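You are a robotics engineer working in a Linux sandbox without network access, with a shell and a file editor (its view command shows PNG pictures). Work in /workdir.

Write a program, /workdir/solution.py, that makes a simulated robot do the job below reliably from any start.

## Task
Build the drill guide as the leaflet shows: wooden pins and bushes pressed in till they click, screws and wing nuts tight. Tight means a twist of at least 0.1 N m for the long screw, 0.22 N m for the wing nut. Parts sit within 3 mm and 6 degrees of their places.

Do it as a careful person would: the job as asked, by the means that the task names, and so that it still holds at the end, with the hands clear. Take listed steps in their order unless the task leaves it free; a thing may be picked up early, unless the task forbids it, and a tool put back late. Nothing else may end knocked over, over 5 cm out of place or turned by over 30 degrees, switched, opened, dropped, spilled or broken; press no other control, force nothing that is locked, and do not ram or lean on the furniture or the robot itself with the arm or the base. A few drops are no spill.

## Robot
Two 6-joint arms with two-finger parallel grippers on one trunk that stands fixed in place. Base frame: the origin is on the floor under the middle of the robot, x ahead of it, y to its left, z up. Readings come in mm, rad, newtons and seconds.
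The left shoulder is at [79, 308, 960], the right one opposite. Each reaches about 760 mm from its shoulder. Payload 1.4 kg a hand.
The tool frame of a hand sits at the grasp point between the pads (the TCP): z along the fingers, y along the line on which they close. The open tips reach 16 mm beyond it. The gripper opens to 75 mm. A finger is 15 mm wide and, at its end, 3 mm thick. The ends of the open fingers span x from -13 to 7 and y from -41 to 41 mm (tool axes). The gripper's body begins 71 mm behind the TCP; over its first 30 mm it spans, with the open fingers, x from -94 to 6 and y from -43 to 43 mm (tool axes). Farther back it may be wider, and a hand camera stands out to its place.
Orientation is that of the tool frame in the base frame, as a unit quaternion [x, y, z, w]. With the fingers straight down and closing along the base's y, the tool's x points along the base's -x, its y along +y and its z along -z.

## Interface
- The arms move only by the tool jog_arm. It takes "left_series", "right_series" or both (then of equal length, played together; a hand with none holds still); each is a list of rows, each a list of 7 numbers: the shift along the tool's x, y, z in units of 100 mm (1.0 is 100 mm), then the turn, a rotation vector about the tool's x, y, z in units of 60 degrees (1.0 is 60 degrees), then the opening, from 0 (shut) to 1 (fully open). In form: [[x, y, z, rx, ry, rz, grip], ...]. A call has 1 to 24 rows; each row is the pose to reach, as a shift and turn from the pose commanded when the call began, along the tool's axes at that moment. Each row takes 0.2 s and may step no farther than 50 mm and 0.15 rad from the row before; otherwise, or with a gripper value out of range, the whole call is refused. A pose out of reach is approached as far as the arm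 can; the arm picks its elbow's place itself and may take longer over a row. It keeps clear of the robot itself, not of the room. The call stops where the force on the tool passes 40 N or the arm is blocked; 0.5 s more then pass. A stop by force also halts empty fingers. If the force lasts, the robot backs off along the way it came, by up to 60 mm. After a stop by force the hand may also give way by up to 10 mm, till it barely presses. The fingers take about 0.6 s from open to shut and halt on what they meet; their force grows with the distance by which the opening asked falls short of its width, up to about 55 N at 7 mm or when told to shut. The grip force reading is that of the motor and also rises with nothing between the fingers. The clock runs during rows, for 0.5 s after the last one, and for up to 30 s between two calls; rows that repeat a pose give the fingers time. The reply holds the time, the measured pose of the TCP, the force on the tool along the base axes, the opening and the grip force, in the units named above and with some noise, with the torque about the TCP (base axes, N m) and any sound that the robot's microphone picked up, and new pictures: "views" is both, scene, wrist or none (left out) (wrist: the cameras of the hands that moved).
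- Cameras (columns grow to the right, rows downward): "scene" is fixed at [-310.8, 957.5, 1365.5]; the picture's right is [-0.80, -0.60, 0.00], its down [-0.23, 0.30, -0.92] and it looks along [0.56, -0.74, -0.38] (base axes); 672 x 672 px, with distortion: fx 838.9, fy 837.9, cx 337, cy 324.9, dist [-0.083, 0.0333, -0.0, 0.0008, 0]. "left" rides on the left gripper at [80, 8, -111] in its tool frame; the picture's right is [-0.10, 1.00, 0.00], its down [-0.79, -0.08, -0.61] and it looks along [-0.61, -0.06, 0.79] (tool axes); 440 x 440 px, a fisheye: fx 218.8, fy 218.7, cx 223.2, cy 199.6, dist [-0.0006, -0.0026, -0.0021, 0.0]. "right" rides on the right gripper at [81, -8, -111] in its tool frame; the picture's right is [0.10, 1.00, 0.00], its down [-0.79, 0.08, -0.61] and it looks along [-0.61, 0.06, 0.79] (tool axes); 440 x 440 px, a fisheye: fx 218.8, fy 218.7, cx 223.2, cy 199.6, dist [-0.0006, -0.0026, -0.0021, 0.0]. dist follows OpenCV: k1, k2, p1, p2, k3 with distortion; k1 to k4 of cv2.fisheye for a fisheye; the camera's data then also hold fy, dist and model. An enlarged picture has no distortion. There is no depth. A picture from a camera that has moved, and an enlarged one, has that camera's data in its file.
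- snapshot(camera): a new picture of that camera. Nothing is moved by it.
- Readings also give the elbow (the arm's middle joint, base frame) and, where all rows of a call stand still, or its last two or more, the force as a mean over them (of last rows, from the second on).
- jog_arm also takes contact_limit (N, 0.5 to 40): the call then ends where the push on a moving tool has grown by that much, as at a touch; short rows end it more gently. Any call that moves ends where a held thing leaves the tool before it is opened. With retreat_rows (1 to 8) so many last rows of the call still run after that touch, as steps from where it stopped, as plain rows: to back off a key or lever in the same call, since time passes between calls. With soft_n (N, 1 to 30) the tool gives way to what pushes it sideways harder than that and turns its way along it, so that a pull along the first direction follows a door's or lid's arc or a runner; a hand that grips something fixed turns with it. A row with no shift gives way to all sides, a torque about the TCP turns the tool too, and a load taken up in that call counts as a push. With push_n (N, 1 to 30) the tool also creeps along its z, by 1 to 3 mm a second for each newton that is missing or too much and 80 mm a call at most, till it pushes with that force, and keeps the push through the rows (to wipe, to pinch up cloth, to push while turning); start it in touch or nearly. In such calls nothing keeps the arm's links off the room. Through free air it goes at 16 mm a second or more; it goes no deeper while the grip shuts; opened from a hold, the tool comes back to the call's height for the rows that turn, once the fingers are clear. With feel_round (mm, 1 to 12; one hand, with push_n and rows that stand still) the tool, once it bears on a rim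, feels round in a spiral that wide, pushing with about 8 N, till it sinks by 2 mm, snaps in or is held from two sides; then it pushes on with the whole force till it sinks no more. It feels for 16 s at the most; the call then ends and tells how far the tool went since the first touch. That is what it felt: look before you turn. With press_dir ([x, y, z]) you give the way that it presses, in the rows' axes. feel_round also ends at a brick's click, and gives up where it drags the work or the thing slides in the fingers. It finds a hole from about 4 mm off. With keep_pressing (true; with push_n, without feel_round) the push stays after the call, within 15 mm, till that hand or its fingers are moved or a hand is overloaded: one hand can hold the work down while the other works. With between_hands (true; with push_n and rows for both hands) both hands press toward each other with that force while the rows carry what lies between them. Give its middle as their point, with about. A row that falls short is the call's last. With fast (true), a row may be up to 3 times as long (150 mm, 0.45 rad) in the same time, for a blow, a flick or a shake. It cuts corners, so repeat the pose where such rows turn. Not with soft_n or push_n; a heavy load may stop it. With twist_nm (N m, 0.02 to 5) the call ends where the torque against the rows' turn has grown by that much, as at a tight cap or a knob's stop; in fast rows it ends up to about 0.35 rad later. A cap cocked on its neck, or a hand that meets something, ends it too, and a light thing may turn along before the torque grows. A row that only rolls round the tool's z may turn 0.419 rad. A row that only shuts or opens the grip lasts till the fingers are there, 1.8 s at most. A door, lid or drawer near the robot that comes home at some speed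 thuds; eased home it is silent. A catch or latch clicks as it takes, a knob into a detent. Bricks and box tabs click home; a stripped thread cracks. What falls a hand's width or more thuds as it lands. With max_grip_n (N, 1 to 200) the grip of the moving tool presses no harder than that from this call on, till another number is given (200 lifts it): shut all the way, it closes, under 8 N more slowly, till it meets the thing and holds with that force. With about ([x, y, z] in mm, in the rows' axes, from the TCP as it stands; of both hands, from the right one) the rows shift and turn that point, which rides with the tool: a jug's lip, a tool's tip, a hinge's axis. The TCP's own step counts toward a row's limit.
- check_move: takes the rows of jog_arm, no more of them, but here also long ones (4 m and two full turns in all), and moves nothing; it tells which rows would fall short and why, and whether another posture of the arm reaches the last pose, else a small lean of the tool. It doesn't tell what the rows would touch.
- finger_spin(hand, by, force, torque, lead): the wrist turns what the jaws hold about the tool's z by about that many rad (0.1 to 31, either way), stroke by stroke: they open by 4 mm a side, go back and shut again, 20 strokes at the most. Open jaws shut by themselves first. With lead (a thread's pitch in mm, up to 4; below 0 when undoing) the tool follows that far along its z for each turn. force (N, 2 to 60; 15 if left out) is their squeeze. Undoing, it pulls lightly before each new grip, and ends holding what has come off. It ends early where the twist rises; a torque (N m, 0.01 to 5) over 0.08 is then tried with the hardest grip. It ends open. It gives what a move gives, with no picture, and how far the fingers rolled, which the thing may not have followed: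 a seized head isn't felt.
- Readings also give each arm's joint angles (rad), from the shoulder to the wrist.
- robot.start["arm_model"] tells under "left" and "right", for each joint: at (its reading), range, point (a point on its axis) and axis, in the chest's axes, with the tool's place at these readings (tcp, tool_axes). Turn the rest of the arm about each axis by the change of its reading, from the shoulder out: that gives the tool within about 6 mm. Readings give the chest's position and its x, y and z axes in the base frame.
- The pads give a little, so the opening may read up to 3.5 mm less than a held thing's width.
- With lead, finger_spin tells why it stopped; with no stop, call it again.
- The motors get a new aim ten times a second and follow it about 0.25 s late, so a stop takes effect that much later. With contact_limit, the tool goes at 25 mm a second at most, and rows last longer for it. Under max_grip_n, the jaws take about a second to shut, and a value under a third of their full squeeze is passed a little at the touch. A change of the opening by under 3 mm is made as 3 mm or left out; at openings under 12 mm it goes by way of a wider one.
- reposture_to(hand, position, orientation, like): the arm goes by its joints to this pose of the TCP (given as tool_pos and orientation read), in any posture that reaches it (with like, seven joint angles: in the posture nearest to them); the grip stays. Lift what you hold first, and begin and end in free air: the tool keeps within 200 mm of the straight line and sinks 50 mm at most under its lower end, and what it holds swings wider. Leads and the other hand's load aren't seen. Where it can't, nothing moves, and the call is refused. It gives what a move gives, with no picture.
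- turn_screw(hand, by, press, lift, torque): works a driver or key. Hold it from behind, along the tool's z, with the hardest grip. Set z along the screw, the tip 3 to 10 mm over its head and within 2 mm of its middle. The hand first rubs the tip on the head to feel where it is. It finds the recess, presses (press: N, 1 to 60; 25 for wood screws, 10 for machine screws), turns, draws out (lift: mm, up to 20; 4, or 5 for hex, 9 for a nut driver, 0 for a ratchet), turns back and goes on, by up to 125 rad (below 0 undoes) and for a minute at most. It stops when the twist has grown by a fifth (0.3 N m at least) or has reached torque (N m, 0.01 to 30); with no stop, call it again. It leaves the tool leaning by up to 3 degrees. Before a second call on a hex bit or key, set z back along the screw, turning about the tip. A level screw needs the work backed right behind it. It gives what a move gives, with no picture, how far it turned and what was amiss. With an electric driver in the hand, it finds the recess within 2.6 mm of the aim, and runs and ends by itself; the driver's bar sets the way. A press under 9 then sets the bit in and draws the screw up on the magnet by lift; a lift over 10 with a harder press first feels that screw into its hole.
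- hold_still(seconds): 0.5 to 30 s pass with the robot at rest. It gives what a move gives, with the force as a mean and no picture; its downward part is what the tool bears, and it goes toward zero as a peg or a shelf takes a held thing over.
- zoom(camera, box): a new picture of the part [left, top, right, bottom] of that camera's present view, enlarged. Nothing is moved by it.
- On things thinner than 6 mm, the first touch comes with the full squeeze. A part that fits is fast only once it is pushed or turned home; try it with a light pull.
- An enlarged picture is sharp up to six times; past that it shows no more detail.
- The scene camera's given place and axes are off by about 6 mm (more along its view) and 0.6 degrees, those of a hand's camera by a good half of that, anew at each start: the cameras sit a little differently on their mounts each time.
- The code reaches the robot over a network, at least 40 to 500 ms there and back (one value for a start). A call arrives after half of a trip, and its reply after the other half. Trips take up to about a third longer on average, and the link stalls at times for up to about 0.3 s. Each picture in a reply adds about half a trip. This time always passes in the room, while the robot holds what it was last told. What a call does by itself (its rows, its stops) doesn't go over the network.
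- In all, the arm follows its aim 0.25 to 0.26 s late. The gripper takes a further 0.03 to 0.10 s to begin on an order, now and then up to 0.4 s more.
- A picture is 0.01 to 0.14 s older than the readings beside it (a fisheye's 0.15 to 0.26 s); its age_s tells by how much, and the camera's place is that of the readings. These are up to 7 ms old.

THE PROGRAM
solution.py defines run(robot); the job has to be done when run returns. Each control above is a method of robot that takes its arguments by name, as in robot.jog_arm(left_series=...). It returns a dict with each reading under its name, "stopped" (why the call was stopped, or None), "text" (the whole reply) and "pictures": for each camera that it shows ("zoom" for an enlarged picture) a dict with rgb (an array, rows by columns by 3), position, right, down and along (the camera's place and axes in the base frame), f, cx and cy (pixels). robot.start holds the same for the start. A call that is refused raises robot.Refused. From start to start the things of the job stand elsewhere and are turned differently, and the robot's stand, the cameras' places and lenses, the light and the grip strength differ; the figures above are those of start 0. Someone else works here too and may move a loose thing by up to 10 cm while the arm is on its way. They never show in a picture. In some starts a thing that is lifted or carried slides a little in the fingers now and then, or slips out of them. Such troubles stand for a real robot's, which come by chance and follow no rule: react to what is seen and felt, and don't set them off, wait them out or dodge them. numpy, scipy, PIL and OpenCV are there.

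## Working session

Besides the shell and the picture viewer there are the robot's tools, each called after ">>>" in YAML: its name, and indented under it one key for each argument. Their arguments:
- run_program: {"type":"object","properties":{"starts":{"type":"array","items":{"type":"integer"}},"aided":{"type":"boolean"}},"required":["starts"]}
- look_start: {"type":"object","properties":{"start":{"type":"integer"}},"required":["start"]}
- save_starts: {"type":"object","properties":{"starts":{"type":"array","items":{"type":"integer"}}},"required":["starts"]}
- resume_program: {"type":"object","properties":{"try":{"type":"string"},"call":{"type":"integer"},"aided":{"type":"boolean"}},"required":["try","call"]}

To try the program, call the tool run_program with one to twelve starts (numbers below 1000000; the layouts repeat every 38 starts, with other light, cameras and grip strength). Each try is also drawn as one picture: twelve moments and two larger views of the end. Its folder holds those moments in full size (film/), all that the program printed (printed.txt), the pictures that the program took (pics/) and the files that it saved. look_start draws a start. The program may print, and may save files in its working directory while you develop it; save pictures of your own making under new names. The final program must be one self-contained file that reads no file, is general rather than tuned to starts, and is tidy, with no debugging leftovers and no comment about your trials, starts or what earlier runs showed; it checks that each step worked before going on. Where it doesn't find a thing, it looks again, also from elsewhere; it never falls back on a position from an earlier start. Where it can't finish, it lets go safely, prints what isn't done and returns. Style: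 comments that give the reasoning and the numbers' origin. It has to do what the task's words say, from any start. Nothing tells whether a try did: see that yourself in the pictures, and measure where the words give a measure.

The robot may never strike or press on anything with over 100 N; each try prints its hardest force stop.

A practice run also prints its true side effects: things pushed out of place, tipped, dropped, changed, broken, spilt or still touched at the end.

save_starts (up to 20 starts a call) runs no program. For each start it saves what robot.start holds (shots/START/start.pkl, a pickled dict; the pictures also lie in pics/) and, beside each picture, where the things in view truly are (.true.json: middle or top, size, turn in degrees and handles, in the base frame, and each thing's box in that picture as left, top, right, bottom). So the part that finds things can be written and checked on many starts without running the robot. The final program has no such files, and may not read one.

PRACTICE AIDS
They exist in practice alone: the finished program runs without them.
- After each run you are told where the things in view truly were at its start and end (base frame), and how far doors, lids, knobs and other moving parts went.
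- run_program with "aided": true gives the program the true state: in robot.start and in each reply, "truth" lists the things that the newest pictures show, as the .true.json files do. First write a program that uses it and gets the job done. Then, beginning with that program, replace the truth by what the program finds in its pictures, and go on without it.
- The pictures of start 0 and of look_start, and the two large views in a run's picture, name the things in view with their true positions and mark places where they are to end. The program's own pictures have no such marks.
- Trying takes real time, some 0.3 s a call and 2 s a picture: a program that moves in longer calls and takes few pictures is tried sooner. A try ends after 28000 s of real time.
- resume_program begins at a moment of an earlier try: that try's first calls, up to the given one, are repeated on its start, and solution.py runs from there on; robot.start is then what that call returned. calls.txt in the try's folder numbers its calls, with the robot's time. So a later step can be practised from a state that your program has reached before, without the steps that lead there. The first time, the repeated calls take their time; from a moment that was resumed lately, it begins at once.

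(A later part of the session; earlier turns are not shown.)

```bash
cd /workdir && cat src/50_cell.py src/55_survey.py
```

```text
# ======================================================================================
# Keeping clear of things
# ======================================================================================

def with_margins(*groups):
    """Rows of (x, y, z, margin, side): side tells which finger a point moves with."""
    return np.vstack([np.c_[points, np.full(len(points), margin), np.full(len(points), side)]
                      for points, margin, side in groups])


# The farther from the fingertips, the less exactly a point's place is known.
SHUT = finger_pieces(0)
HAND_SKIN = with_margins((skin(SHUT[0], 3), 0, -1), (skin(SHUT[3], 3), 0, 1),
                         *[(skin(SHUT[i], 7), 1.5, side) for i, side in ((1, -1), (2, -1), (4, 1), (5, 1))],
                         *[(skin(piece, 11), 5, 0) for piece in HAND_PIECES + CAMERA_PIECES])
FINGER_SKIN = HAND_SKIN[HAND_SKIN[:, 4] != 0]
WRIST_SKIN = with_margins((skin(block((-40, 112), (-38, 38), (-40, 88)), 16), 10, 0))  # on the wrist pitch link


def finger_points(opening):
    return FINGER_SKIN[:, :3] + np.outer(FINGER_SKIN[:, 4], Y * opening / 2)


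class Thing:
    """A loose part: what kind it is, where it lies and, once it is built in, its seat."""

    def __init__(self, kind, T):
        self.kind, self.solid, self.pose, self.seat = kind, SOLIDS[kind], T, None

    @property
    def middle(self):
        return place(self.pose, self.solid.middle)


class Obstacles:
    """Convex pieces standing on the bench."""

    FIXED = [(faces_of(piece), piece.min(0), piece.max(0)) for piece in SUPPORTS + FURNITURE]

    def __init__(self, things, fixed=True):
        self.pieces = self.FIXED * fixed
        for thing in things:
            for faces, corners in zip(thing.solid.pieces, thing.solid.parts):
                corners = place(thing.pose, corners)
                self.pieces.append((faces @ inverse(thing.pose), corners.min(0), corners.max(0)))
        self.low, self.high = (np.array([piece[i] for piece in self.pieces]) for i in (1, 2))

    def clearance(self, points, margins=0.0, enough=12.0):
        """The least room that the points have beyond their margins, counted up to `enough`."""
        margins = np.broadcast_to(margins, len(points))
        reach = enough + margins.max()
        close = ((self.low < points.max(0) + reach) & (self.high > points.min(0) - reach)).all(1)
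        for i in np.nonzero(close)[0]:
            faces, low, high = self.pieces[i]
            near = ((points > low - reach) & (points < high + reach)).all(1)
            if near.any():
                enough = min(enough, ((points[near] @ faces[:, :3].T + faces[:, 3]).max(1) - margins[near]).min())
        return enough

    def around(self, arm, T, opening, load=None):
        """The room round a hand at T, and round the points (tool frame) of what it carries."""
        points = HAND_SKIN[:, :3] + np.outer(HAND_SKIN[:, 4], Y * opening / 2)
        wrist = shifted(chain(joints_for(shifted(T, -arm.base())))[3], arm.base())
        room = min(self.clearance(place(T, points), HAND_SKIN[:, 3]),
                   self.clearance(place(wrist, WRIST_SKIN[:, :3]), WRIST_SKIN[:, 3]))
        if T[0, 3] - arm.base()[0] < 290:
            room = min(room, arm.off_body(T) - 3)
        return room if load is None else min(room, self.clearance(place(T, load)))


class Cell:
    """The two arms and all that is known of the bench."""

    def __init__(self, robot):
        latest = dict(robot.start)
        self.left, self.right = self.arms = [Arm(robot, name, latest) for name in ("left", "right")]
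        self.things = []

    def all(self, kind):
        return [thing for thing in self.things if thing.kind == kind]

    def move(self, thing, T):
        """Takes up a new pose of a thing, and of all that is built onto it."""
        change = T @ inverse(thing.pose)
        whole = thing.kind == "board" or thing.seat
        for other in self.things:
            if other is thing or whole and (other.seat or other.kind == "board"):
                other.pose = change @ other.pose

    def obstacles(self, *without):
        held = [arm.held for arm in self.arms]
        return Obstacles([thing for thing in self.things if thing not in held + list(without)])

    def other(self, arm):
        return self.right if arm is self.left else self.left

    def home(self, arm):
        """Up and to its own side, where the arm is out of the other one's way."""
        return pose(arm.base() + (215, 40 * arm.side + 35, 20), hand_axes(0, 0))

    def park(self, arm):
        if gap(arm.pose(), self.home(arm))[0] > 25:
            self.travel(arm, self.home(arm), alone=False)

    def route(self, arm, start, goal):
        """Poses from start to goal: up, across by the joints, and down; as low as is free."""
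        obstacles = self.obstacles()
        load = arm.held and place(arm.hold, arm.held.solid.skin)

        def room(T):
            return obstacles.around(arm, T, arm.opening, load) if arm.slack(T) > 0 else -np.inf

        def raised(T, height, pull):
            inward = unit((arm.base() - T[:3, 3]) * (1, 1, 0))
            return shifted(T, Z * max(height - T[2, 3], 0) + inward * pull * (T[0, 3] > arm.errors[0] + 380))

        def straight(A, B):
            count = int(np.ceil(gap(A, B)[0] / 15))
            return [blend(A, B, (i + 1) / count) for i in range(count)]

        least = [min(6, room(T) - 0.5) for T in (start, goal)]
        lowest = min(start[2, 3], goal[2, 3])
        for rise, pull in sorted(itertools.product((0, 25, 50, 80, 120, 170, 230), (0, 25, 60, 120)), key=sum):
            up, down = (raised(T, lowest + rise, pull) for T in (start, goal))
            a, b = arm.joints(up), arm.joints(down)
            count = int(np.ceil(max(abs(b - a) @ (500, 500, 400, 220, 170, 45) / 45, abs(b - a).sum() / 0.17, 1)))
            across = [arm.true_pose(chain(a + (b - a) * (i + 1) / count)[-1]) for i in range(count)]
            legs = straight(start, up), across, straight(down, goal)
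            needs = least[0], 6 if count > 2 else min(least), least[1]
            if all(room(T) >= need for leg, need in zip(legs, needs) for T in leg):
                return [T for leg in legs for T in leg]
        raise Trouble(f"no free way for the {arm.name} hand")

    def travel(self, arm, goal, alone=True):
        if alone:
            self.park(self.other(arm))
        for _ in range(2):
            stopped = arm.follow(self.route(arm, arm.pose(), goal))
            if not stopped:
                return
        raise Trouble(f"the {arm.name} arm was stopped on its way: {stopped}")

    def viewpoint(self, arm, x, y, z, yaw, lean):
        """The asked pose, or one drawn back and leant forward till it is free and in reach."""
        obstacles = self.obstacles()
        for back in range(0, 200, 15):
            inward = unit((arm.base() - (x, y, z)) * (1, 1, 0))
            T = pose((x, y, z + back / 4) + back * inward, hand_axes(yaw, lean + back / 8))
            if arm.slack(T) > 0.08 and obstacles.around(arm, T, arm.opening) >= 12:
                return T
        return None


# ======================================================================================
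# The survey: where the arms stand, and how their readings are off
# ======================================================================================

# Hand poses (x, y, z, yaw, lean) that between them see all the mat from some 200 mm, and
# that spread each joint over the angles at which it will work.
VIEWPOINTS = {
    "left": [(410, 330, 850, 15, 0), (500, 340, 850, -10, 22), (440, 190, 870, 75, 25), (505, 200, 845, 0, 18),
             (400, 170, 850, -10, -5), (440, 200, 880, -95, -25), (510, 70, 850, -20, 20), (400, 20, 850, -25, 5),
             (450, 40, 870, -80, 30), (470, -20, 870, -35, 22)],
    "right": [(400, -470, 850, -15, 0), (520, -460, 850, 0, 20), (515, -340, 850, 10, 15), (400, -330, 850, 15, 0),
              (440, -170, 880, -70, 30), (400, -200, 880, 80, -15), (530, -160, 870, 5, 30), (410, -90, 860, 30, 5),
              (450, -20, 870, 25, 20), (400, 60, 870, 55, 10)],
}


def adjust(arms, sightings, poses):
    """Fits the arms' errors, and the flat poses of the loose things, to all sightings at once.

    A sighting is (view, name, points, pixels, normals, weights): points of the thing `name`
    (one in `poses`, the "bench" or the "hand") were seen at these pixels, measured along the
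    normals. The spread of the errors is the prior. Returns the median miss in pixels.
    """
    size = len(ERROR_SPREAD)
    first = {key: i * size for i, key in enumerate(arms)}
    first.update({name: len(arms) * size + 3 * i for i, name in enumerate(poses)})
    prior = np.r_[np.ones(len(arms) * size), np.full(3 * len(poses), 1e-6)]
    nudges = [flat_pose(*step[:2], 0, step[2] / 100) for step in 0.001 * np.eye(3)]
    for _ in range(8):
        errors = np.concatenate([arm.errors / ERROR_SPREAD for arm in arms] + [np.zeros(3 * len(poses))])
        normal_matrix, gradient, misses, cameras = np.diag(prior), prior * errors, [], {}
        for view, name, points, pixels, normals, weights in sightings:
            if view not in cameras:
                varied = view.arm.errors + 0.001 * np.eye(size + 1, size, -1) * ERROR_SPREAD
                cameras[view] = [inverse((np.eye(4) if name == "hand" else view.arm.flange(view.q, view.torques, e))
                                         @ view.arm.mount @ view.arm.seat(e)) for e in varied]
            T = poses.get(name, np.eye(4))
            variants = [back @ T for back in cameras[view]] + [cameras[view][0] @ T @ nudge for nudge in nudges]
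            miss, *others = (((project(view.lens, place(V, points)) - pixels) * normals).sum(1) for V in variants)
            slope = np.zeros((len(miss), len(prior)))
            slope[:, first[view.arm]:first[view.arm] + size] = (others[:size] - miss).T / 0.001
            if name in poses:
                slope[:, first[name]:first[name] + 3] = (others[size:] - miss).T / 0.001
            trust = weights / np.sqrt(1 + (miss / 0.5) ** 2)  # a far miss is likely a mismatch
            normal_matrix += slope.T * trust @ slope
            gradient += slope.T * trust @ miss
            misses.append(miss)
        change = -np.linalg.solve(normal_matrix, gradient)
        for arm in arms:
            arm.errors = arm.errors + change[first[arm]:first[arm] + size] * ERROR_SPREAD
        for name in poses:
            x, y, yaw = change[first[name]:first[name] + 3]
            poses[name] = poses[name] @ flat_pose(x, y, 0, yaw / 100)
    return np.median(abs(np.concatenate(misses)))


def hole_sighting(view, name, holes, pixels):
    """Hole centres as a sighting: each is measured across and down the picture."""
    return (view, name, np.repeat(holes, 2, 0), np.repeat(pixels, 2, 0),
            np.tile(np.eye(2), (len(holes), 1)), np.full(2 * len(holes), 4.0))


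def find_bench(cell):
    """Looks for the racks from above all tall things; that tells roughly where the arms stand."""
    arm = cell.left
    for x, y in ((400, 230), (440, 300), (350, 130), (440, 130), (350, 350)):
        arm.follow(arm.line(pose((x, y, 965), hand_axes(0, 3)), 40), wait=3)
        view = arm.snapshot()
        found = find_pattern(view, dark_spots(view), RACK_HOLES, RACK_HOLES[0, 2], 7, yaw_limit=0.5)
        if found:
            adjust([arm], [hole_sighting(view, "bench", *found[1:])], {})
            cell.right.errors[:2] = arm.errors[:2]
            return
    raise Trouble("the racks are nowhere to be seen")


def commonest(poses):
    """The pose that most of the others agree with."""
    return max(poses, key=lambda A: sum(gap(A, B)[0] < 25 and gap(A, B)[1] < 0.2 for B in poses))


def find_slab(views, kind):
    """The rough pose of the board (pale wood) or the fence (dark wood), from a plan of its colour."""
    solid = SOLIDS[kind]
    red, green, blue = cv2.GaussianBlur(mosaic(views, MAT + 20)[0], (0, 0), 1.5).transpose(2, 0, 1)
    if kind == "board":
        likely = (red - blue > 0.12) & (red - green < 0.3) & (green > 0.1)
    else:
        likely = (red - green > 0.12) & (red - green < 0.65) & (green < 0.05)
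    likely = cv2.resize((likely & (PLAN_Y < 330)).astype(np.float32), None, fx=0.5, fy=0.5, interpolation=cv2.INTER_AREA)
    x, y = np.mgrid[-200:201:2, -200:201:2]
    best = []
    for yaw in np.radians(np.arange(-45, 45, 1.5)):
        beyond = np.maximum(abs(x * np.cos(yaw) + y * np.sin(yaw)) - solid.high[0],
                            abs(y * np.cos(yaw) - x * np.sin(yaw)) - solid.high[1])
        template = np.where(beyond < 0, 1, np.where(beyond < 14, -0.8, 0)).astype(np.float32)
        score = cv2.filter2D(likely, -1, template, borderType=cv2.BORDER_CONSTANT) / (beyond < 0).sum()
        i, j = np.unravel_index(score.argmax(), score.shape)
        best.append((score[i, j], PLAN_X[2 * i], PLAN_Y[2 * j], MAT, yaw))
    return flat_pose(*max(best)[1:]) if max(best)[0] > 0.3 else None


def edge_sightings(view, poses, rough):
    """Matches the edges of all big things. rough: first shift the whole scene onto the picture."""
    solids = {"bench": (BENCH, np.eye(4)), **{name: (SOLIDS[name], T) for name, T in poses.items()}}
    offset = np.eye(4)
    if rough:
        scene = Solid.joined(solids.values())
        scene.middle = view.on_plane(np.array([[220.0, 110.0]]), MAT)[0]
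        offset = search(scene, [offset], [view], grid(26, 2), most=400)[0]
        offset = fit(scene, offset, [view], freedom(4 * np.eye(3), 0.02 * np.eye(3)), 4)[0]
    sightings = []
    for name, (solid, T) in solids.items():
        cover = [(other, offset @ there) for other, there in solids.values() if other is not solid]
        points, normals = visible_edges(solid, offset @ T, view, cover, 400)
        near = view.scale(place(T, points)) > 0.6
        points, normals = points[near], normals[near]
        if len(points) >= 8:
            pixels = view.pixels(place(offset @ T, points))
            way, worth = nearest_edges(view, pixels, normals, 1.5)
            sightings.append((view, name, points, pixels + way[:, None] * normals, normals, worth ** 2))
    return sightings


def finger_sightings(arm):
    """The fingertips at two openings: the known way between them tells how far off they are."""
    sightings, offset = [], np.eye(4)
    for opening in (14, 45, 75):
        tips = Solid(finger_pieces(arm.grip(opening))[::3], spacing=0.6)
        tips.samples = tips.samples[tips.samples[:, 2] > -6]
        view = arm.close_up(place(arm.pose(), tips.samples[:, :3]), 8)
        T = search(tips, [view.tool @ offset], [view], grid(2 if sightings else 10, 0.7, *view.pose[:3, :2].T), None)[0]
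        T, support = fit(tips, T, [view], freedom(4 * np.eye(3)), 2, None)
        if support < 0.4:
            raise Trouble(f"the {arm.name} camera does not show its fingertips")
        offset = inverse(view.tool) @ T
        points, normals = visible_edges(tips, T, view, None)
        pixels = view.pixels(place(T, points))
        way, worth = nearest_edges(view, pixels, normals, 1.5)
        sightings.append((view, "hand", points, pixels + way[:, None] * normals, normals, worth ** 2))
    return sightings


def survey(cell):
    """Takes pictures all over the mat, and of the fingertips against the pale board."""
    find_bench(cell)
    views, fingers = [], []
    for arm in cell.arms:
        for viewpoint in VIEWPOINTS[arm.name]:
            T = cell.viewpoint(arm, *viewpoint)
            if T is not None:
                cell.travel(arm, T)
                views.append(arm.snapshot())
        cell.travel(arm, cell.viewpoint(arm, 500, 60 * arm.side - 112, 850, -25 * arm.side, 15))
        fingers += finger_sightings(arm)
    return views, fingers


def calibrate(cell, views, fingers):
    """Calibrates both arms: first on the patterns of holes, then on all edges of the big things.

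    Returns the poses of board, fence and plate.
    """
    sightings, plates = [], []
    for view in views:
        spots = dark_spots(view)
        racks = find_pattern(view, spots, RACK_HOLES, RACK_HOLES[0, 2], 7, yaw_limit=0.3)
        plate = find_pattern(view, spots, PLATE_HOLES, MAT + 12, 9)
        if racks and np.linalg.norm(place(racks[0], RACK_HOLES[5, :3]) - RACK_HOLES[5, :3]) < 60:
            sightings.append(hole_sighting(view, "bench", *racks[1:]))
        if plate:
            sightings.append(hole_sighting(view, "plate", *plate[1:]))
            plates.append(plate[0])
    poses = {"plate": commonest(plates)} if plates else {}
    adjust(cell.arms, sightings + fingers, poses)
    for view in views:
        view.update()
    for kind in ("board", "fence"):
        T = find_slab(views, kind)
        if T is not None:
            guesses = [T @ flat_pose(0, 0, 0, yaw) for yaw in np.radians(np.arange(-5, 5.1, 1))]
            T = search(SOLIDS[kind], guesses, views, grid(16, 2), most=200)[0]
            poses[kind] = fit(SOLIDS[kind], T, views, freedom((5 * X, 5 * Y), (0.03 * Z,)), 3)[0]
    for rough in (True, True, False, False):
        sightings = [sighting for view in views for sighting in edge_sightings(view, poses, rough)]
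        miss = adjust(cell.arms, sightings + fingers, poses)
        for view in views:
            view.update()
    return poses, miss, sightings
```

```bash
cd /workdir && cat src/60_parts.py src/65_grasps.py
```

```text
# ======================================================================================
# Finding the loose parts
# ======================================================================================

# The tilts (degrees from upright) at which each kind can rest: on an end, on its side,
# on head and tip, or leaning on something.
TILTS = {
    "blue bush": (0, 25, 48, 72, 90, 180), "red bush": (0, 25, 48, 72, 90, 180),
    "index pin": (0, 30, 55, 75, 90, 180), "screw": (86, 70, 100), "pin": (90, 0),
    "wing nut": (90, 0, 120, 180), "stop block": (0,), "washer": (0,), "fence": (0,), "plate": (0,),
}
ROUND = {"blue bush", "red bush", "index pin", "screw", "pin", "washer"}


def floor_at(cell, points, *without):
    """The height of what lies under each point: table, mat, or a slab lying on the mat."""
    on_mat = (points[:, 0] > MAT_X[0]) & (points[:, 1] > MAT_Y[0]) & (points[:, 1] < MAT_Y[1])
    height = np.where(on_mat, MAT, TABLE)
    for thing in cell.things:
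        if thing.kind in ("board", "fence", "plate") and thing not in without:
            corners = thing.solid.parts[0]
            local = place(inverse(thing.pose), points)
            top = thing.pose[2, 3] + corners[:, 2].max()
            above = (abs(local[:, :2]) < corners[:, :2].max(0)).all(1) & (points[:, 2] > top - 6)
            height = np.where(above, np.maximum(height, top), height)
    return height


def resting(cell, kind, middle, tilt, yaw, *without):
    """A part tilted about its y axis, turned (degrees), and let down at a place till it touches."""
    solid = SOLIDS[kind]
    T = pose(middle, turn(Z * np.radians(yaw)) @ turn(Y * np.radians(tilt))) @ pose(-solid.middle)
    corners = place(T, solid.corners)
    floor = floor_at(cell, corners * (1, 1, 0) + Z * middle[2], *without)
    return shifted(T, Z * (floor - corners[:, 2]).max())


def rest_poses(cell, kind, middle, *without):
    """All the ways in which a part may rest about a place."""
    step = {"screw": 5, "stop block": 6}.get(kind, 15)
    poses = []
    for tilt in TILTS[kind]:
        level = tilt % 180 == 0
        yaws = [0] if level and kind in ROUND else range(0, 180 if level else 360, step)
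        poses += [resting(cell, kind, middle, tilt, yaw, *without) for yaw in yaws]
    return poses


def tilt_of(T):
    return np.degrees(np.arccos(np.clip(T[2, 2], -1, 1)))


def resting_freedom(kind, T):
    """How a resting part's pose is uncertain. Its height is known about as well as the camera's."""
    turns = [] if kind in ROUND else [0.15 * Z]
    if 10 < tilt_of(T) < 170:
        turns = [0.15 * Z, 0.1 * unit(np.cross(Z, T[:3, 2]))] + ([] if kind in ROUND else [0.12 * T[:3, 2]])
    return freedom((4 * X, 4 * Y, 0.6 * Z), turns)


def neighbours(cell, thing, middle, reach=70):
    """What may hide a part at this place, for `cover`."""
    near = [other for other in cell.things if other is not thing
            and np.linalg.norm(other.middle - middle) < other.solid.radius + reach]
    return [(other.solid, other.pose) for other in near] + [(RACK_SHAPES, np.eye(4))]


def recognise(cell, kind, middle, views, shifts, thing=None):
    """The rest pose near a place that the pictures bear out best, and how well they do."""
    solid, cover = SOLIDS[kind], neighbours(cell, thing, middle)
    guesses = rest_poses(cell, kind, middle, thing) + ([thing.pose] if thing else [])
    guesses = search(solid, guesses, views, shifts, cover, keep=5)
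    fits = [fit(solid, T, views, resting_freedom(kind, T), 2, cover) for T in guesses]
    return max(fits, key=lambda result: result[1])


def peaks(values, spacing, least, most):
    """The highest values of a plan, a spacing apart, with their places."""
    values, found = values.copy(), []
    while len(found) < most and values.max() > least:
        i, j = np.unravel_index(values.argmax(), values.shape)
        found.append((values[i, j], np.array([PLAN_X[i], PLAN_Y[j], MAT + 10])))
        cv2.circle(values, (int(j), int(i)), spacing, 0, -1)
    return found


def disc(size):
    return cv2.getStructuringElement(cv2.MORPH_ELLIPSE, (size, size))


def gleams(plan, seen):
    """0 to 1 for bare metal: it is bluer than the mat, and has narrow highlights, as no shadow has."""
    # What runs on for 70 mm along x or y is the mat's edge or grain, so it is taken away.
    odd = [plan - median_filter(plan[::2, ::2], size).repeat(2, 0).repeat(2, 1)[:, :len(PLAN_Y)]
           for size in ((35, 1, 1), (1, 35, 1))]
    hue = np.min([cv2.GaussianBlur(d @ (-0.4, -0.6, 1), (0, 0), 0.8) for d in odd], 0)
    narrow = cv2.morphologyEx(np.float32(np.where(seen, plan[..., 1], 3)), cv2.MORPH_TOPHAT, disc(9))
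    highlight = np.min([narrow] + [abs(d[..., 1]) for d in odd], 0)
    seen = seen & (PLAN_X[:, None] > MAT_X[0] + 1) & (PLAN_Y > MAT_Y[0] + 3) & (plan @ (-1, 0, 1) < 0.5)
    return np.float32(np.clip(np.maximum(hue, 0) / 0.07 + highlight / 0.3 - 0.2, 0, 1) * seen)


def likely_places(cell, kind, views, most):
    """Where a plan shows the colour of this kind or, for bare metal, a gleam of its shape."""
    known = [place(thing.pose, part) for thing in cell.things for part in thing.solid.parts]
    plan, seen = mosaic(views, MAT + (4 if kind == "screw" else 10), known + FURNITURE)
    red, green, blue = plan.transpose(2, 0, 1)
    if kind in ("wing nut", "washer"):
        return peaks(cv2.GaussianBlur(gleams(plan, seen), (0, 0), 7), 28, 0.15, most)
    if kind == "screw":
        values, streaks = gleams(plan, seen), []
        x, y = np.mgrid[-20:21, -20:21]
        for yaw in np.radians(np.arange(0, 180, 12)):
            along, across = abs(x * np.cos(yaw) + y * np.sin(yaw)), abs(y * np.cos(yaw) - x * np.sin(yaw))
            bar, flanks = (along < 17) & (across < 2.6), (along < 14) & (across > 6) & (across < 12)
            streaks.append(cv2.filter2D(values, -1, np.float32(bar / bar.sum() - 1.5 * flanks / flanks.sum())))
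        return peaks(np.max(streaks, 0), 22, 0.12, most)
    colour = {"blue bush": np.minimum(blue - red - 0.45, blue - green - 0.15),
              "index pin": np.minimum(green - blue - 0.65, 0.4 - red + green),
              "pin": np.minimum(red - blue - 0.25, green)}.get(kind, red - green - 0.55) > 0
    # Stop blocks and red bushes differ in size: only a block, its hole filled, holds a 31 mm disc.
    wide = cv2.morphologyEx(np.uint8(binary_fill_holes(colour)), cv2.MORPH_OPEN, disc(31))
    colour = wide if kind == "stop block" else colour & (cv2.dilate(wide, disc(25)) == 0)
    size = 12 if kind == "stop block" else 5
    return peaks(cv2.GaussianBlur(np.float32(colour), (0, 0), size), 3 * size, 0.2, most)


def best_views(views, point, count=3):
    around = point + circle(12, 0, count=6)
    merit = [view.shows(around).mean() ** 2 * view.scale(point) * unit(view.eye - point)[2] for view in views]
    return [views[i] for i in np.argsort(merit)[::-1][:count] if merit[i] > 0.6 * max(merit) > 0]


def find_parts(cell, kind, count, views):
    """Up to `count` parts of a kind that the cell does not know of yet, the clearest first."""
    found = []
    for likeness, middle in likely_places(cell, kind, views, count + 3):
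        chosen = best_views(views, middle)
        if chosen:
            T, support = recognise(cell, kind, middle, chosen, grid(10, 1.5))
            found.append((likeness * support, T))
    things = []
    for _, T in sorted(found, key=lambda result: -result[0]):
        thing = Thing(kind, T)
        if all(np.linalg.norm(thing.middle - other.middle) > 14 for other in things + cell.things):
            things.append(thing)
    return things[:count]


# ======================================================================================
# Choosing grasps
# ======================================================================================

# Where the pads take a part: the height on its axis, the axis along which they close, the
# width there, and how much worse that is than the first choice. A grip from end to end
# cannot set a part upright; it serves to fetch one that lies awkwardly.
BUSH_GRIPS = [(17, Y, 18, 0), (10.5, Z, 21, 3)]
GRIPS = {
    "pin": [(36, Y, 10, 0), (22, Y, 10, 1), (22, Z, 44, 3)],
    "blue bush": BUSH_GRIPS, "red bush": BUSH_GRIPS,
    "index pin": [(31, Y, 20, 0), (20.5, Z, 41, 4)],
    "screw": [(26, Y, 6, 0), (20, Y, 6, 0.4), (39.5, Y, 11, 3), (21, Z, 42, 4)],
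    "wing nut": [(15, Y, 38, 0), (5, Z, 10, 3)],
    "washer": [(1, Y, 24, 0)],
    "stop block": [(13, Y, 36, 0), (13, X, 49, 0.3)],
    "fence": [(12, X, 30, 0)], "plate": [(7.5, X, 50, 0)],
}
# Where on the pads (x and z of the tool), and how much worse: low parts get only a corner.
PADS = [(0, 10, 0), (0, 12.5, 0.3), (3, 13, 0.6), (-3, 13, 0.6), (4.3, 14, 1.2), (-4, 14, 1.2)]
LEANS = np.r_[-45:-30:3, -27:36:6, 36:52:3, 57, 63]
SPINS = np.array([flat_pose(0, 0, 0, angle) for angle in np.radians(np.arange(0, 360, 15))])


def lean_of(T):
    return np.degrees(np.arctan2(-T[..., 2, 0], -T[..., 2, 2]))


def strain(arm, T):
    """How awkward tool poses (a stack) are; infinite where they are out of reach.

    At a lean of 15 degrees the fingertips are straight under the wrist, which suits pushing
    and turning. Near a joint's limit or a straight elbow the arm settles less exactly.
    """
    slack = arm.slack(T)
    cost = ((lean_of(T) - 15) / 30) ** 2 + (T[..., 2, 1] / 0.3) ** 2 + 3 * np.maximum(1 - slack / 0.45, 0) ** 2
    return np.where(np.minimum(slack, arm.slack(pose(25 * Z) @ T)) > 0.04, cost, np.inf)


def fine_strain(arm, T):
    """As strain, for finding a hole: past 28 degrees of lean the camera sees its rim nearly edge on."""
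    return 1.5 * strain(arm, T) + np.maximum(lean_of(T) - 28, 0) ** 2 / 40


def ease(arm, points, measure=strain):
    """The least strain with which an arm gets its fingertips to each point."""
    tools = np.array([pose(axes=hand_axes(yaw, lean)) for yaw in range(-90, 91, 30) for lean in range(5, 56, 10)])
    tools = np.tile(tools, (len(points), 1, 1, 1))
    tools[..., :3, 3] = points[:, None] + 25 * Z
    return np.minimum(measure(arm, tools).min(1), 50)


def cramp(obstacles, arm, T, opening):
    """How tight it is round a hand that comes down to T. Its tips may get close to what is below."""
    if obstacles.around(arm, T, opening) < 0.2:
        return np.inf
    room = min(obstacles.around(arm, shifted(T, height * Z), opening) for height in (3, 20))
    return 3 * max(1 - room / 3, 0) ** 2 if room > 0.2 else np.inf


def flips(kind, T):
    """The poses in which a part looks the same as at T, spins of round parts aside."""
    axes = {"stop block": (X, Y, Z), "fence": (Z,), "wing nut": (Z,), "pin": (Y,), "washer": (Y,)}.get(kind, ())
    return [T] + [T @ swung(np.eye(4), SOLIDS[kind].middle, np.pi * axis) for axis in axes]


def nearest_alike(kind, T, other):
    """Of the poses in which a part looks as at T, the one that is turned least from another."""
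    if kind not in ROUND:
        return min(flips(kind, T), key=lambda A: gap(A, other)[1])
    T = max(flips(kind, T), key=lambda A: A[:3, 2] @ other[:3, 2])
    mix = T[:3, :2].T @ other[:3, :2]
    return T @ flat_pose(0, 0, 0, np.arctan2(mix[1, 0] - mix[0, 1], mix[0, 0] + mix[1, 1]))


class Places:
    """The poses in which a part may be put down, each with how much worse it is than the best."""

    def __init__(self, cell, thing, poses, costs=0.0, early=0.0, measure=strain):
        """early: the hand may let go that much (mm) before the part is down."""
        self.poses, self.costs = np.array(poses), np.broadcast_to(costs, len(poses))
        self.obstacles, self.early, self.strain = cell.obstacles(thing), early, measure

    def bounds(self, arm, hold):
        """What each costs with this hold at the least, before the room round the hand is looked at."""
        return self.strain(arm, pose(Z * self.early) @ self.poses @ inverse(hold)) + self.costs

    def best(self, arm, hold, opening):
        """The cost and the pose of the best one for this hold, or infinity and None."""
        costs, best = self.bounds(arm, hold), (np.inf, None)
        for i in np.argsort(costs)[:30]:
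            if costs[i] >= best[0]:
                break
            cost = costs[i] + cramp(self.obstacles, arm, shifted(self.poses[i] @ inverse(hold), Z * self.early), opening)
            best = (cost, self.poses[i]) if cost < best[0] else best
        return best


class Grasp:
    """An arm, the pose of its tool and its opening, and the part's pose in the shut fingers."""

    def __init__(self, arm, T, opening, width, hold, cost):
        self.arm, self.pose, self.opening, self.width, self.hold, self.cost = arm, T, opening, width, hold, cost


def closing_frames(kind, T, axis):
    """The part's like poses whose closing axis is near enough to level, each with that axis."""
    frames = flips(kind, T)
    if (kind in ROUND or kind == "wing nut") and 15 < tilt_of(T) < 165:
        # The pads roll a lying nut level, and a round part is the same at any roll.
        frames = [A @ flat_pose(0, 0, 0, np.arctan(A[2, 1] / (A[2, 0] + 1e-9))) for A in frames]
    if kind in ROUND and axis is Y:
        pairs = [(A @ spin, 1) for A in frames for spin in SPINS]
    else:
        pairs = itertools.product(frames, (1, -1))
    return [(A, sign * A[:3, :3] @ axis) for A, sign in pairs if abs(A[2, :3] @ axis) < 0.55]


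def candidates(thing, skews):
    """All grasps of a part: tool poses, the part's poses once gripped, widths and costs.

    A skew is an angle by which the closing fingers turn the part on the mat.
    """
    rows = []
    leant = [(pose(axes=turn(-Y * np.radians(lean))) @ pose((-x, 0, -z)), cost) for lean in LEANS for x, z, cost in PADS]
    for (height, axis, width, cost), skew in itertools.product(GRIPS[thing.kind], skews):
        aligned = swung(thing.pose, place(thing.pose, Z * height), Z * np.radians(skew))
        for A, closing in closing_frames(thing.kind, aligned, axis):
            across = unit(np.cross(closing, -Z))
            upright = pose(place(A, Z * height), np.c_[across, closing, np.cross(across, closing)])
            rows += [(upright @ offset, A, width, cost + worse + abs(skew) / 8) for offset, worse in leant]
    return map(np.array, zip(*rows))


def lowest_of_hand(tools, widths, drop=0.0):
    """The height of the hand's lowest point for each tool pose. Its body may hang `drop` over an edge."""
    fingers = (tools[:, 2, :3] @ np.vstack(SHUT).T).min(1) - abs(tools[:, 2, 1]) * widths / 2
    body = (tools[:, 2, :3] @ np.vstack(HAND_PIECES + CAMERA_PIECES).T).min(1) - 5
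    return tools[:, 2, 3] + np.minimum(fingers, body + drop)


def choose_grasp(cell, thing, places, skews=(0,)):
    """The best grasp with which a part can be both taken and put in one of the places, or None."""
    obstacles, itself = cell.obstacles(thing), Obstacles([thing], fixed=False)
    alone = Obstacles([Thing(thing.kind, np.eye(4))], fixed=False)
    tools, parts, widths, costs = candidates(thing, skews)
    floor = floor_at(cell, thing.middle[None], thing)[0]
    costs = np.where(lowest_of_hand(tools, widths, floor - TABLE) > floor, costs, np.inf)
    priors = np.array([costs + strain(arm, tools) for arm in cell.arms])
    best, least, placing = None, np.inf, {}
    for side, i in zip(*np.unravel_index(np.argsort(priors, None), priors.shape)):
        if priors[side, i] >= least:
            break
        arm, T, width, hold = cell.arms[side], tools[i], widths[i], inverse(tools[i]) @ parts[i]
        key = (side, *np.rint(hold[:3] * (20, 20, 20, 1)).flat)
        if key not in placing:
            pinches = alone.clearance(place(inverse(hold), finger_points(width + 1.5))) < 0.3
            placing[key] = np.inf if pinches else places.best(arm, hold, width + 6)[0]
        for extra, worse in ((10, 0), (6, 0.5), (22, 0.5), (34, 1)):
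            cost, opening = priors[side, i] + placing[key] + worse, min(width + extra, 75)
            if cost < least and itself.clearance(place(T, finger_points(opening))) > 2.4:
                cost += cramp(obstacles, arm, T, opening)
                if cost < least:
                    best, least = Grasp(arm, T, opening, width, hold, cost), cost
    return best
```

```bash
cd /workdir && cat src/70_handling.py src/75_seating.py src/80_staging.py
```

```text
# ======================================================================================
# Taking and putting
# ======================================================================================

HOVER = 22.0  # mm over a grasp: the fingers do not hide the part yet
FLEX = 0.25  # mm per N: by so much the readings go on down when the tool is held up
SLABS = ("board", "fence", "plate")


def slab_fit(solid, T, views, cover=(), reach=3.0, pivot=None):
    return fit(solid, T, views, freedom((3 * X, 3 * Y, 0.4 * Z), (0.02 * Z,)), reach, cover, pivot)


def look_at(cell, arm, thing):
    """Updates a part's pose from close by. False where it is not there."""
    if thing.kind in SLABS:
        view, cover = arm.snapshot(), neighbours(cell, thing, thing.middle)
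        guesses = [thing.pose @ flat_pose(0, 0, 0, yaw) for yaw in np.radians((-3, -1.5, 0, 1.5, 3))]
        T = search(thing.solid, guesses, [view], grid(8, 1.5), cover, most=200)[0]
        T, support = slab_fit(thing.solid, T, [view], cover)
    else:
        view = arm.close_up(place(thing.pose, thing.solid.corners), 12)
        T, support = recognise(cell, thing.kind, thing.middle, [view], view_grid(view, thing.middle, 9, 0.8, 0.55), thing)
    note("look", thing.kind, (view, thing.solid, T), support, place(T, thing.solid.middle) - thing.middle, tilt_of(T))
    if support > 0.45:
        thing.pose = nearest_alike(thing.kind, T, thing.pose)
    return support > 0.45


def come_down(arm, goal, floor):
    """Lowers the open hand to a grasp. Near the floor it goes by touch: friction leaves z 4 mm uncertain."""
    arm.follow(arm.line(shifted(goal, 4 * Z), 6))
    arm.trim(shifted(goal, 4 * Z), up=4.5)
    room = place(goal, finger_points(arm.opening))[:, 2].min() - floor
    if room < 2.5:
        lower(arm, goal, room + 4, 1.8)
    else:
        lower(arm, goal, 0, 2.5)


def lower(arm, goal, depth, most, free=None):
    """Goes down past `goal` by up to `depth`, holding its x and y, till something bears `most` N.

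    free is the force that is read with nothing borne. Returns how far below the goal the tool
    has come, and that force.
    """
    readings = [arm.bearing()]
    for _ in range(30):
        miss, zero = goal[:3, 3] - arm.pose()[:3, 3], np.median(readings[:3]) if free is None else free
        load = readings[-1] - zero
        sunk = miss[2] - FLEX * max(load, 0)
        note("lower", miss, load)
        if sunk > depth - 0.7 or load > most:
            break
        across = np.clip(miss * (0.7, 0.7, 0), -2, 2)
        # In free air a step of the aim goes straight down; in touch it has to be a straight force.
        stopped = (arm.nudge(push=min(1.5 + load / 3, 0.7 + most - load), wait=1) if load > 1.8
                   else arm.nudge(across - Z * min(depth - sunk + 0.5, 3.0 if sunk < 3 else 5.0), wait=1))
        if stopped:
            raise Trouble(f"the {arm.name} hand was stopped on its way down: {stopped}")
        readings.append(arm.bearing())
    return sunk, zero


def rise(arm, height):
    """Straight up, slowly at first, as the fingers or the part may still be between things."""
    start = arm.pose()
    steps = [shifted(start, Z * dz) for dz in np.arange(3, height + 1, 4.0)]
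    return arm.follow([T for T in steps if arm.slack(T) > 0] or [start])


def take(cell, thing, grasp):
    """Takes a part with a planned grasp. False where the part turns out to lie otherwise."""
    arm, expected = grasp.arm, thing.pose
    arm.opening = grasp.opening
    cell.travel(arm, shifted(grasp.pose, HOVER * Z))
    if not look_at(cell, arm, thing):
        raise Lost(thing)
    goal = thing.pose @ inverse(expected) @ grasp.pose
    if gap(goal, grasp.pose)[0] > 8 or gap(goal, grasp.pose)[1] > 0.12 or np.isinf(cramp(cell.obstacles(thing), arm, shifted(goal, 1.5 * Z), arm.opening)):
        return False
    come_down(arm, goal, floor_at(cell, thing.middle[None], thing)[0])
    before = arm.pose()
    width = arm.grip(0)
    note("grip", width, grasp.width, (inverse(goal) @ before)[:3, 3], (inverse(before) @ arm.pose())[:3, 3])
    if not grasp.width - 4 < width < grasp.width + 2.5:
        let_go(cell, arm, grasp.opening)
        return False
    # The pads centre the part; along and across them it is where the hand came to rest.
    arm.held, arm.hold = thing, pose((inverse(arm.pose()) @ goal)[:3, 3] * (1, 0, 1)) @ grasp.hold
    rise(arm, 28)
    return True


def let_go(cell, arm, opening):
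    arm.relax()
    arm.grip(opening)
    if arm.held:
        arm.held.pose, arm.held = arm.pose() @ arm.hold, None
    rise(arm, HOVER)


def put_down(cell, arm, target, opening):
    """Sets the held part down on a level top, by touch."""
    cell.travel(arm, shifted(target @ inverse(arm.hold), 10 * Z))
    look_in_hand(arm, arm.close_up(place(arm.pose() @ arm.hold, arm.held.solid.corners), 12))
    goal = target @ inverse(arm.hold)
    arm.follow(arm.line(shifted(goal, 4 * Z), 3))
    lower(arm, goal, 10, 2.2 + WEIGHTS.get(arm.held.kind, 0))
    let_go(cell, arm, opening)


def look_in_hand(arm, view, afresh=True):
    """Updates the hold, and returns how well the picture bears it out.

    afresh: the part has been carried, so it may have slid down or turned between the pads.
    """
    solid, T = arm.held.solid, view.tool @ arm.hold
    closing, pad = view.tool[:3, 1], place(view.tool, 11 * Z)
    level = unit(np.cross(closing, Z))
    shifts = (2 * Z, 2.5 * unit(pad - view.eye)) if afresh else ()
    free = freedom((*shifts, 0.6 * level, 0.5 * closing), (0.015 * closing, 0.015 * level, 0.02 * Z))
    guesses = [(T, 0)]
    if afresh:
        slides = np.array([up * Z + side * closing for up in np.arange(-7, 7.1, 0.5) for side in (-1, -0.5, 0, 0.5, 1)])
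        guesses += [(search(solid, [swung(T, pad, closing * angle)], [view], slides, most=200)[0], 0.02 + 0.6 * abs(angle))
                    for angle in (0, -0.06, 0.06, -0.13, 0.13)]
    fits = [(*fit(solid, guess, [view], free, 1.2 if afresh else 0.6, pivot=pad), doubt) for guess, doubt in guesses]
    T, support, _ = max(fits, key=lambda result: result[1] - result[2])
    note("in hand", arm.held.kind, (view, solid, T), support, (T - view.tool @ arm.hold)[:3, 3], np.degrees(turn_vector(inverse(arm.hold) @ inverse(view.tool) @ T)))
    arm.hold = inverse(view.tool) @ T
    return support


# ======================================================================================
# Setting a part into its seat
# ======================================================================================

class Seat:
    """Where a part belongs, in the board's frame.

    travel: how far it goes down after it has met the rim of its hole, or the top of its peg.
    caught: from that depth on it cannot tip out any more. early: how much sooner than at the
    bottom the hand may let go.
    """

    def __init__(self, kind, position, travel, caught, early, push=6):
        self.kind, self.local, self.travel, self.caught, self.early = kind, pose(position), travel, caught, early
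        self.push, self.entered, self.depth = push, 3.5 if kind in SLABS else 1.3, travel - early + 2

    def poses(self, cell):
        """All poses in which the part is right."""
        T = cell.all("board")[0].pose @ self.local
        return T @ SPINS if self.kind in ROUND or self.kind == "wing nut" else np.array(flips(self.kind, T))


# The leaflet's steps 2 to 10, in its order.
SEATS = ([Seat("pin", (40, y, 9), 12, 5, 2, 14) for y in (48, -48)]
         + [Seat("fence", (40, 0, 21), 32, 8, 1, 8), Seat("plate", (30, 0, 41), 12, 5, 1, 9)]
         + [Seat("screw", (40, y, 15), 38, 8, 24) for y in (80, -80)]
         + [Seat("red bush" if i % 2 else "blue bush", (17, 96 - 32 * i, 43), 10, 4.5, 3) for i in range(7)]
         + [Seat("stop block", (0, y, 21), 29, 5, 1) for y in (156, -156)]
         + [Seat("washer", (0, y, 41), 9, 3, 4) for y in (156, -156)]
         + [Seat("wing nut", (0, y, 43), 7, 1.5, 3) for y in (156, -156)]
         + [Seat("index pin", (41, 0, 43), 10, 4, 2)])
ON_PLATE = ("screw", "blue bush", "red bush", "index pin")


def sight_work(cell, kind, views, point, rise=1.0, reach=7.0):
    """Fits what a part of this kind is set onto; the whole work is moved with it.

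    Only what is rigid with the part's seat is fitted; all else just hides things.
    rise: how uncertain (mm) the height is. Returns how well the pictures bear the fit out.
    """
    rigid = ("plate",) if kind in ON_PLATE else ("board", "pin", "fence")
    members = [thing for thing in cell.things if thing.kind in rigid and (thing.seat or thing.kind == "board")]
    solid = Solid.joined([(thing.solid, inverse(members[0].pose) @ thing.pose) for thing in members])
    solid.middle = place(inverse(members[0].pose), point)
    arm = views[0].arm
    if arm.held:
        arm.held.pose = views[0].tool @ arm.hold
    cover = [(thing.solid, thing.pose) for thing in cell.things if thing not in members
             and np.linalg.norm(thing.middle - point) < thing.solid.radius + 90]
    T = members[0].pose
    if reach:
        T = search(solid, [T], views, view_grid(views[-1], point, reach, reach / 8, rise / 2), cover, most=200)[0]
    spread = 3 if reach else 0.7
    T, support = fit(solid, T, views, freedom((spread * X, spread * Y, rise * Z), (0.012 * Z,)), max(reach / 4, 0.8), cover)
    note("work", kind, (views[-1], solid, T), support, place(T, solid.middle) - point, np.degrees(heading(T[:3, 0])))
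    if support > 0.45:
        cell.move(members[0], T)
    return support


class Setting:
    """A held part on its way into its seat, where it is to lie in the pose `target`."""

    def __init__(self, cell, arm, seat, target):
        self.cell, self.arm, self.seat, self.thing = cell, arm, seat, arm.held
        self.board = cell.all("board")[0]
        self.local = inverse(self.board.pose) @ target
        self.touch = 2.2 + WEIGHTS.get(seat.kind, 0)  # N
        self.free = None

    def entry(self):
        """The part's pose where it meets the rim of its hole, or the top of its peg."""
        return shifted(self.board.pose @ self.local, self.seat.travel * Z)

    def mouth(self):
        """The tool's pose for that."""
        return self.entry() @ inverse(self.arm.hold)

    def picture(self):
        return self.arm.close_up(place(self.arm.pose() @ self.arm.hold, self.thing.solid.corners), 16)

    def first_look(self, offset):
        self.cell.travel(self.arm, shifted(self.mouth(), offset))
        views = [self.arm.snapshot()] + ([] if self.thing.kind in SLABS else [self.picture()])
        look_in_hand(self.arm, views[-1])
        sight_work(self.cell, self.thing.kind, views, self.entry()[:3, 3], 2.0)

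    def feel_level(self):
        """Sets the part down beside its seat, to learn where along the camera's ray it is held.

        One camera cannot tell a part that is lower from one that is nearer; a touch can.
        """
        arm = self.arm
        aside = 6 * unit((self.entry() - self.mouth() @ arm.eye())[:3, 3] * (1, 1, 0))
        self.first_look(14 * Z + aside)
        beside = shifted(self.mouth(), aside)
        arm.follow(arm.line(shifted(beside, 4 * Z), 6))
        depth, self.free = lower(arm, beside, 10, self.touch)
        ray = (beside @ arm.hold - beside @ arm.eye())[:3, 3]
        note("felt", depth, arm.bearing() - self.free)
        arm.hold = inverse(beside) @ shifted(beside @ arm.hold, ray / ray[2] * depth)

    def try_mouth(self):
        """Comes down on the seat from just above. Returns how deep the part goes at a light touch."""
        arm = self.arm
        if self.thing.kind in SLABS:
            # A slab would hide the pins, so it is looked at on their near side.
            self.first_look(12 * Z - 42 * self.board.pose[:3, 0])
            arm.follow(arm.line(shifted(self.mouth(), 8 * Z), 8))
        else:
            arm.follow([shifted(arm.pose(), 4 * Z), shifted(self.mouth(), 4 * Z)])
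            view = self.picture()
            look_in_hand(arm, view, afresh=False)
            sight_work(self.cell, self.thing.kind, [view], self.entry()[:3, 3], 0.1, 3)
        arm.trim(shifted(self.mouth(), 4 * Z), 0.7, 5, 3)
        depth, self.free = lower(arm, self.mouth(), self.seat.depth, self.touch, self.free)
        note("hop", (arm.pose() - self.mouth())[:3, 3], depth)
        return depth

    def set_in(self):
        """Returns whether the part has gone in so far that it cannot tip out.

        The arm is too soft to slide a part to its hole (it sticks, then jumps), so each try
        comes from above.
        """
        if self.thing.kind not in SLABS:
            self.feel_level()
        for _ in range(6):
            depth = self.try_mouth()
            if depth > self.seat.entered:
                depth = lower(self.arm, self.mouth(), self.seat.depth, self.seat.push, self.free)[0]
                note("pushed", (self.arm.pose() - self.mouth())[:3, 3], depth, (self.picture(),))
            if depth > self.seat.caught:
                return True
        return False


def reach_for(cell, point, tip, opening, *without):
    """The arm, and its pose, that puts a point of the tool on a point of the bench most easily."""
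    obstacles, best = cell.obstacles(*without), (np.inf, None, None)
    axes = [hand_axes(yaw, lean) for yaw in range(-120, 121, 15) for lean in range(-15, 46, 5)]
    tools = np.array([pose(point - R @ tip, R) for R in axes])
    for arm in cell.arms:
        costs = strain(arm, tools)
        for i in np.argsort(costs)[:40]:
            if costs[i] < best[0]:
                best = min(best, (costs[i] + cramp(obstacles, arm, tools[i], opening), arm, tools[i]), key=lambda b: b[0])
    if best[1] is None:
        raise Trouble(f"no hand gets at the place {point.round()}")
    return best[1:]


def measure(cell, arm, thing, seat):
    """How high (mm) a part stands over its seat, and how well the picture shows it there."""
    board = cell.all("board")[0]
    local = inverse(board.pose) @ nearest_alike(thing.kind, board.pose @ seat.local, thing.pose)
    thing.pose = board.pose @ local
    view = arm.close_up(place(thing.pose, thing.solid.corners), 14)
    sight_work(cell, thing.kind, [view], thing.pose[:3, 3] + seat.travel * Z)
    home, cover = board.pose @ local, neighbours(cell, thing, thing.middle)
    T = search(thing.solid, [home], [view], np.outer(np.arange(-2, seat.travel + 1, 0.4), Z), cover, most=200)[0]
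    free = freedom((3 * Z, 0.3 * X, 0.3 * Y), (0.02 * X, 0.02 * Y))
    thing.pose, support = fit(thing.solid, T, [view], free, 1, cover, pivot=home[:3, 3] + seat.travel * Z)
    note("high", (view, thing.solid, thing.pose), support, (thing.pose - home)[:3, 3])
    return (thing.pose - home)[2, 3], support


def press(cell, thing, seat, force):
    """Presses on a part's top with the fingertips."""
    opening, tip = 9 if "bush" in thing.kind else 0, np.array([2, 0, 16])

    def top():
        return place(thing.pose, thing.solid.high[2] * Z)

    arm, T = reach_for(cell, top(), tip, opening, thing)
    arm.opening = 24
    cell.travel(arm, shifted(T, 12 * Z))
    measure(cell, arm, thing, seat)
    arm.grip(opening)
    T = shifted(T, top() - place(T, tip))
    arm.follow(arm.line(shifted(T, 3 * Z), 4))
    arm.trim(shifted(T, 3 * Z), 1.0, 5)
    free = lower(arm, T, 8, 2.2)[1]
    for _ in range(16):
        load = arm.bearing() - free
        note("push", (arm.pose() - T)[:3, 3], load, arm.latest["text"].count("heard"))
        if load > force or arm.nudge(push=min(4, force + 1.5 - load), rows=2, wait=0):
            break
    note("pressed", (arm.close_up([top(), top() - 20 * Z], 16),))
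    arm.follow([blend(arm.pose(), shifted(T, 12 * Z), share) for share in (0.3, 0.6, 1)])
    arm.grip(24)
    return measure(cell, arm, thing, seat)


# ======================================================================================
# Getting a part into a hand that can build it in
# ======================================================================================

# Tilts (degrees) from which a part settles upright when it is let go: half of what would tip it.
RIGHTS_ITSELF = {"wing nut": (0, -11, 11, -22, 22), "blue bush": (0, -7, 7), "red bush": (0, -7, 7)}


def free_spots(cell, thing, avoid=()):
    """Places for a small part on the mat or on the board's near strip, and how crowded each is."""
    board = cell.all("board")[0]
    pieces = [place(other.pose, part) for other in cell.things if other is not thing for part in other.solid.parts
              if part is not board.solid.parts[0]] + FURNITURE + list(avoid)
    on_mat = block(np.arange(MAT_X[0] + 25, 600, 25), np.arange(MAT_Y[0] + 35, MAT_Y[1] - 30, 25), (MAT,))
    on_board = place(board.pose, block((-38,), np.arange(-100, 101, 25), (21,)))
    rooms = [distance_plan(around)[tuple(np.rint(points[:, :2] - (PLAN_X[0], PLAN_Y[0])).astype(int).T)]
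             for points, around in ((on_mat, pieces + [place(board.pose, board.solid.corners)]), (on_board, pieces))]
    points, room = np.vstack([on_mat, on_board]), np.concatenate(rooms) - thing.solid.radius
    return points[room > 8], 2 * np.maximum(1 - room[room > 8] / 40, 0) ** 2


def upright_stands(cell, thing, seat):
    """Places where a part may stand and wait, each costed by how easily it then gets to its seat."""
    points, crowding = free_spots(cell, thing)
    goal = seat.poses(cell)[:1, :3, 3]
    costs = crowding + np.min([ease(arm, points) + ease(arm, goal, fine_strain) for arm in cell.arms], 0)
    good = costs < costs.min() + 3
    poses, totals = [], []
    for tilt, yaw in itertools.product(RIGHTS_ITSELF.get(thing.kind, (0,)), range(0, 360, 30)):
        T = resting(cell, thing.kind, points[0], tilt, yaw, thing)
        poses += [shifted(T, point - points[0]) for point in points[good]]
        totals += list(costs[good] + abs(tilt) / 12)
    return Places(cell, thing, poses, totals)


def lying_stands(cell, thing, places):
    """Places where a part may lie and wait, each costed by the grasp that then takes it to `places`.

    To end upright it has to be taken with the hand leaning far over, so its heading matters.
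    """
    points, crowding = free_spots(cell, thing)
    shape = resting(cell, thing.kind, Z * TABLE, 86 if thing.kind == "screw" else 90, 0, thing)
    moves = np.array([flat_pose(*(point - Z * TABLE), yaw) for point in points for yaw in np.arange(24) * np.pi / 12])
    tools, parts, widths, costs = candidates(Thing(thing.kind, shape), (0,))
    usable = np.nonzero((costs < 0.7) & (lowest_of_hand(tools, widths) > TABLE + 0.3))[0]
    onward = []
    for arm in cell.arms:
        holds = [(i, inverse(tools[i]) @ parts[i]) for i in usable]
        holds.sort(key=lambda pair: costs[pair[0]] + places.bounds(arm, pair[1]).min())
        onward += [(arm, i, costs[i] + places.best(arm, hold, widths[i] + 6)[0]) for i, hold in holds[:10]]
    totals = np.array([cost + strain(arm, moves @ tools[i]) for arm, i, cost in onward]) + np.repeat(crowding, 24)
    fetching = np.min([ease(arm, points) + ease(arm, thing.middle[None]) for arm in cell.arms], 0)
    poses, worths = [], []
    for k in np.argsort(totals.min(0) + np.repeat(fetching, 24))[:40]:
        arm, i, _ = onward[totals[:, k].argmin()]
        worth = totals[:, k].min() + cramp(places.obstacles, arm, moves[k] @ tools[i], widths[i] + 10)
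        # Rolled over it lies the same, but can be put there from another hold.
        poses += [moves[k] @ shape, moves[k] @ shape @ flat_pose(0, 0, 0, np.pi)]
        worths += [worth, worth]
    return Places(cell, thing, poses, worths)


def plan(cell, thing, seat, moves):
    """The next move of a part: a grasp, its places, and whether they are the seat. None if there is none.

    moves: how often it has been put down already. Each time makes another one less welcome.
    """
    options, bother = [], 2.5 + 3 * moves

    def consider(places, extra):
        grasp = choose_grasp(cell, thing, places)
        if grasp:
            options.append((grasp.cost + extra, grasp, places, not extra))

    def wanting(level):
        return not options or min(option[0] for option in options) > level

    places = Places(cell, thing, seat.poses(cell), early=seat.early, measure=fine_strain)
    consider(places, 0)
    if thing.kind not in SLABS + ("screw",) and wanting(bother):
        places, bother = upright_stands(cell, thing, seat), bother
        consider(places, bother)
        bother += 2.5
    if 90 in TILTS[thing.kind] + (90,) * (thing.kind == "screw") and wanting(bother + 5):
        consider(lying_stands(cell, thing, places), bother)
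    note("plan", thing.kind, thing.middle, round(tilt_of(thing.pose)), [(round(float(o[0]), 1), o[1].arm.name[0], round(lean_of(o[1].pose)), o[3]) for o in options])
    return min(options, key=lambda option: option[0])[1:] if options else None


def deliver(cell, thing, seat):
    """Brings a part, by as many moves as it takes, into the fingers that will set it in."""
    moves = 0
    for _ in range(9):
        step = plan(cell, thing, seat, moves)
        if step is None:
            raise Trouble(f"no hand gets at the {thing.kind} at {thing.middle.round()}")
        grasp, places, last = step
        if take(cell, thing, grasp):
            target = places.best(grasp.arm, grasp.hold, grasp.width + 6)[1]
            if last:
                return grasp, target
            put_down(cell, grasp.arm, target, grasp.width + 12)
            moves += 1
    raise Trouble(f"the {thing.kind} could not be taken")
```

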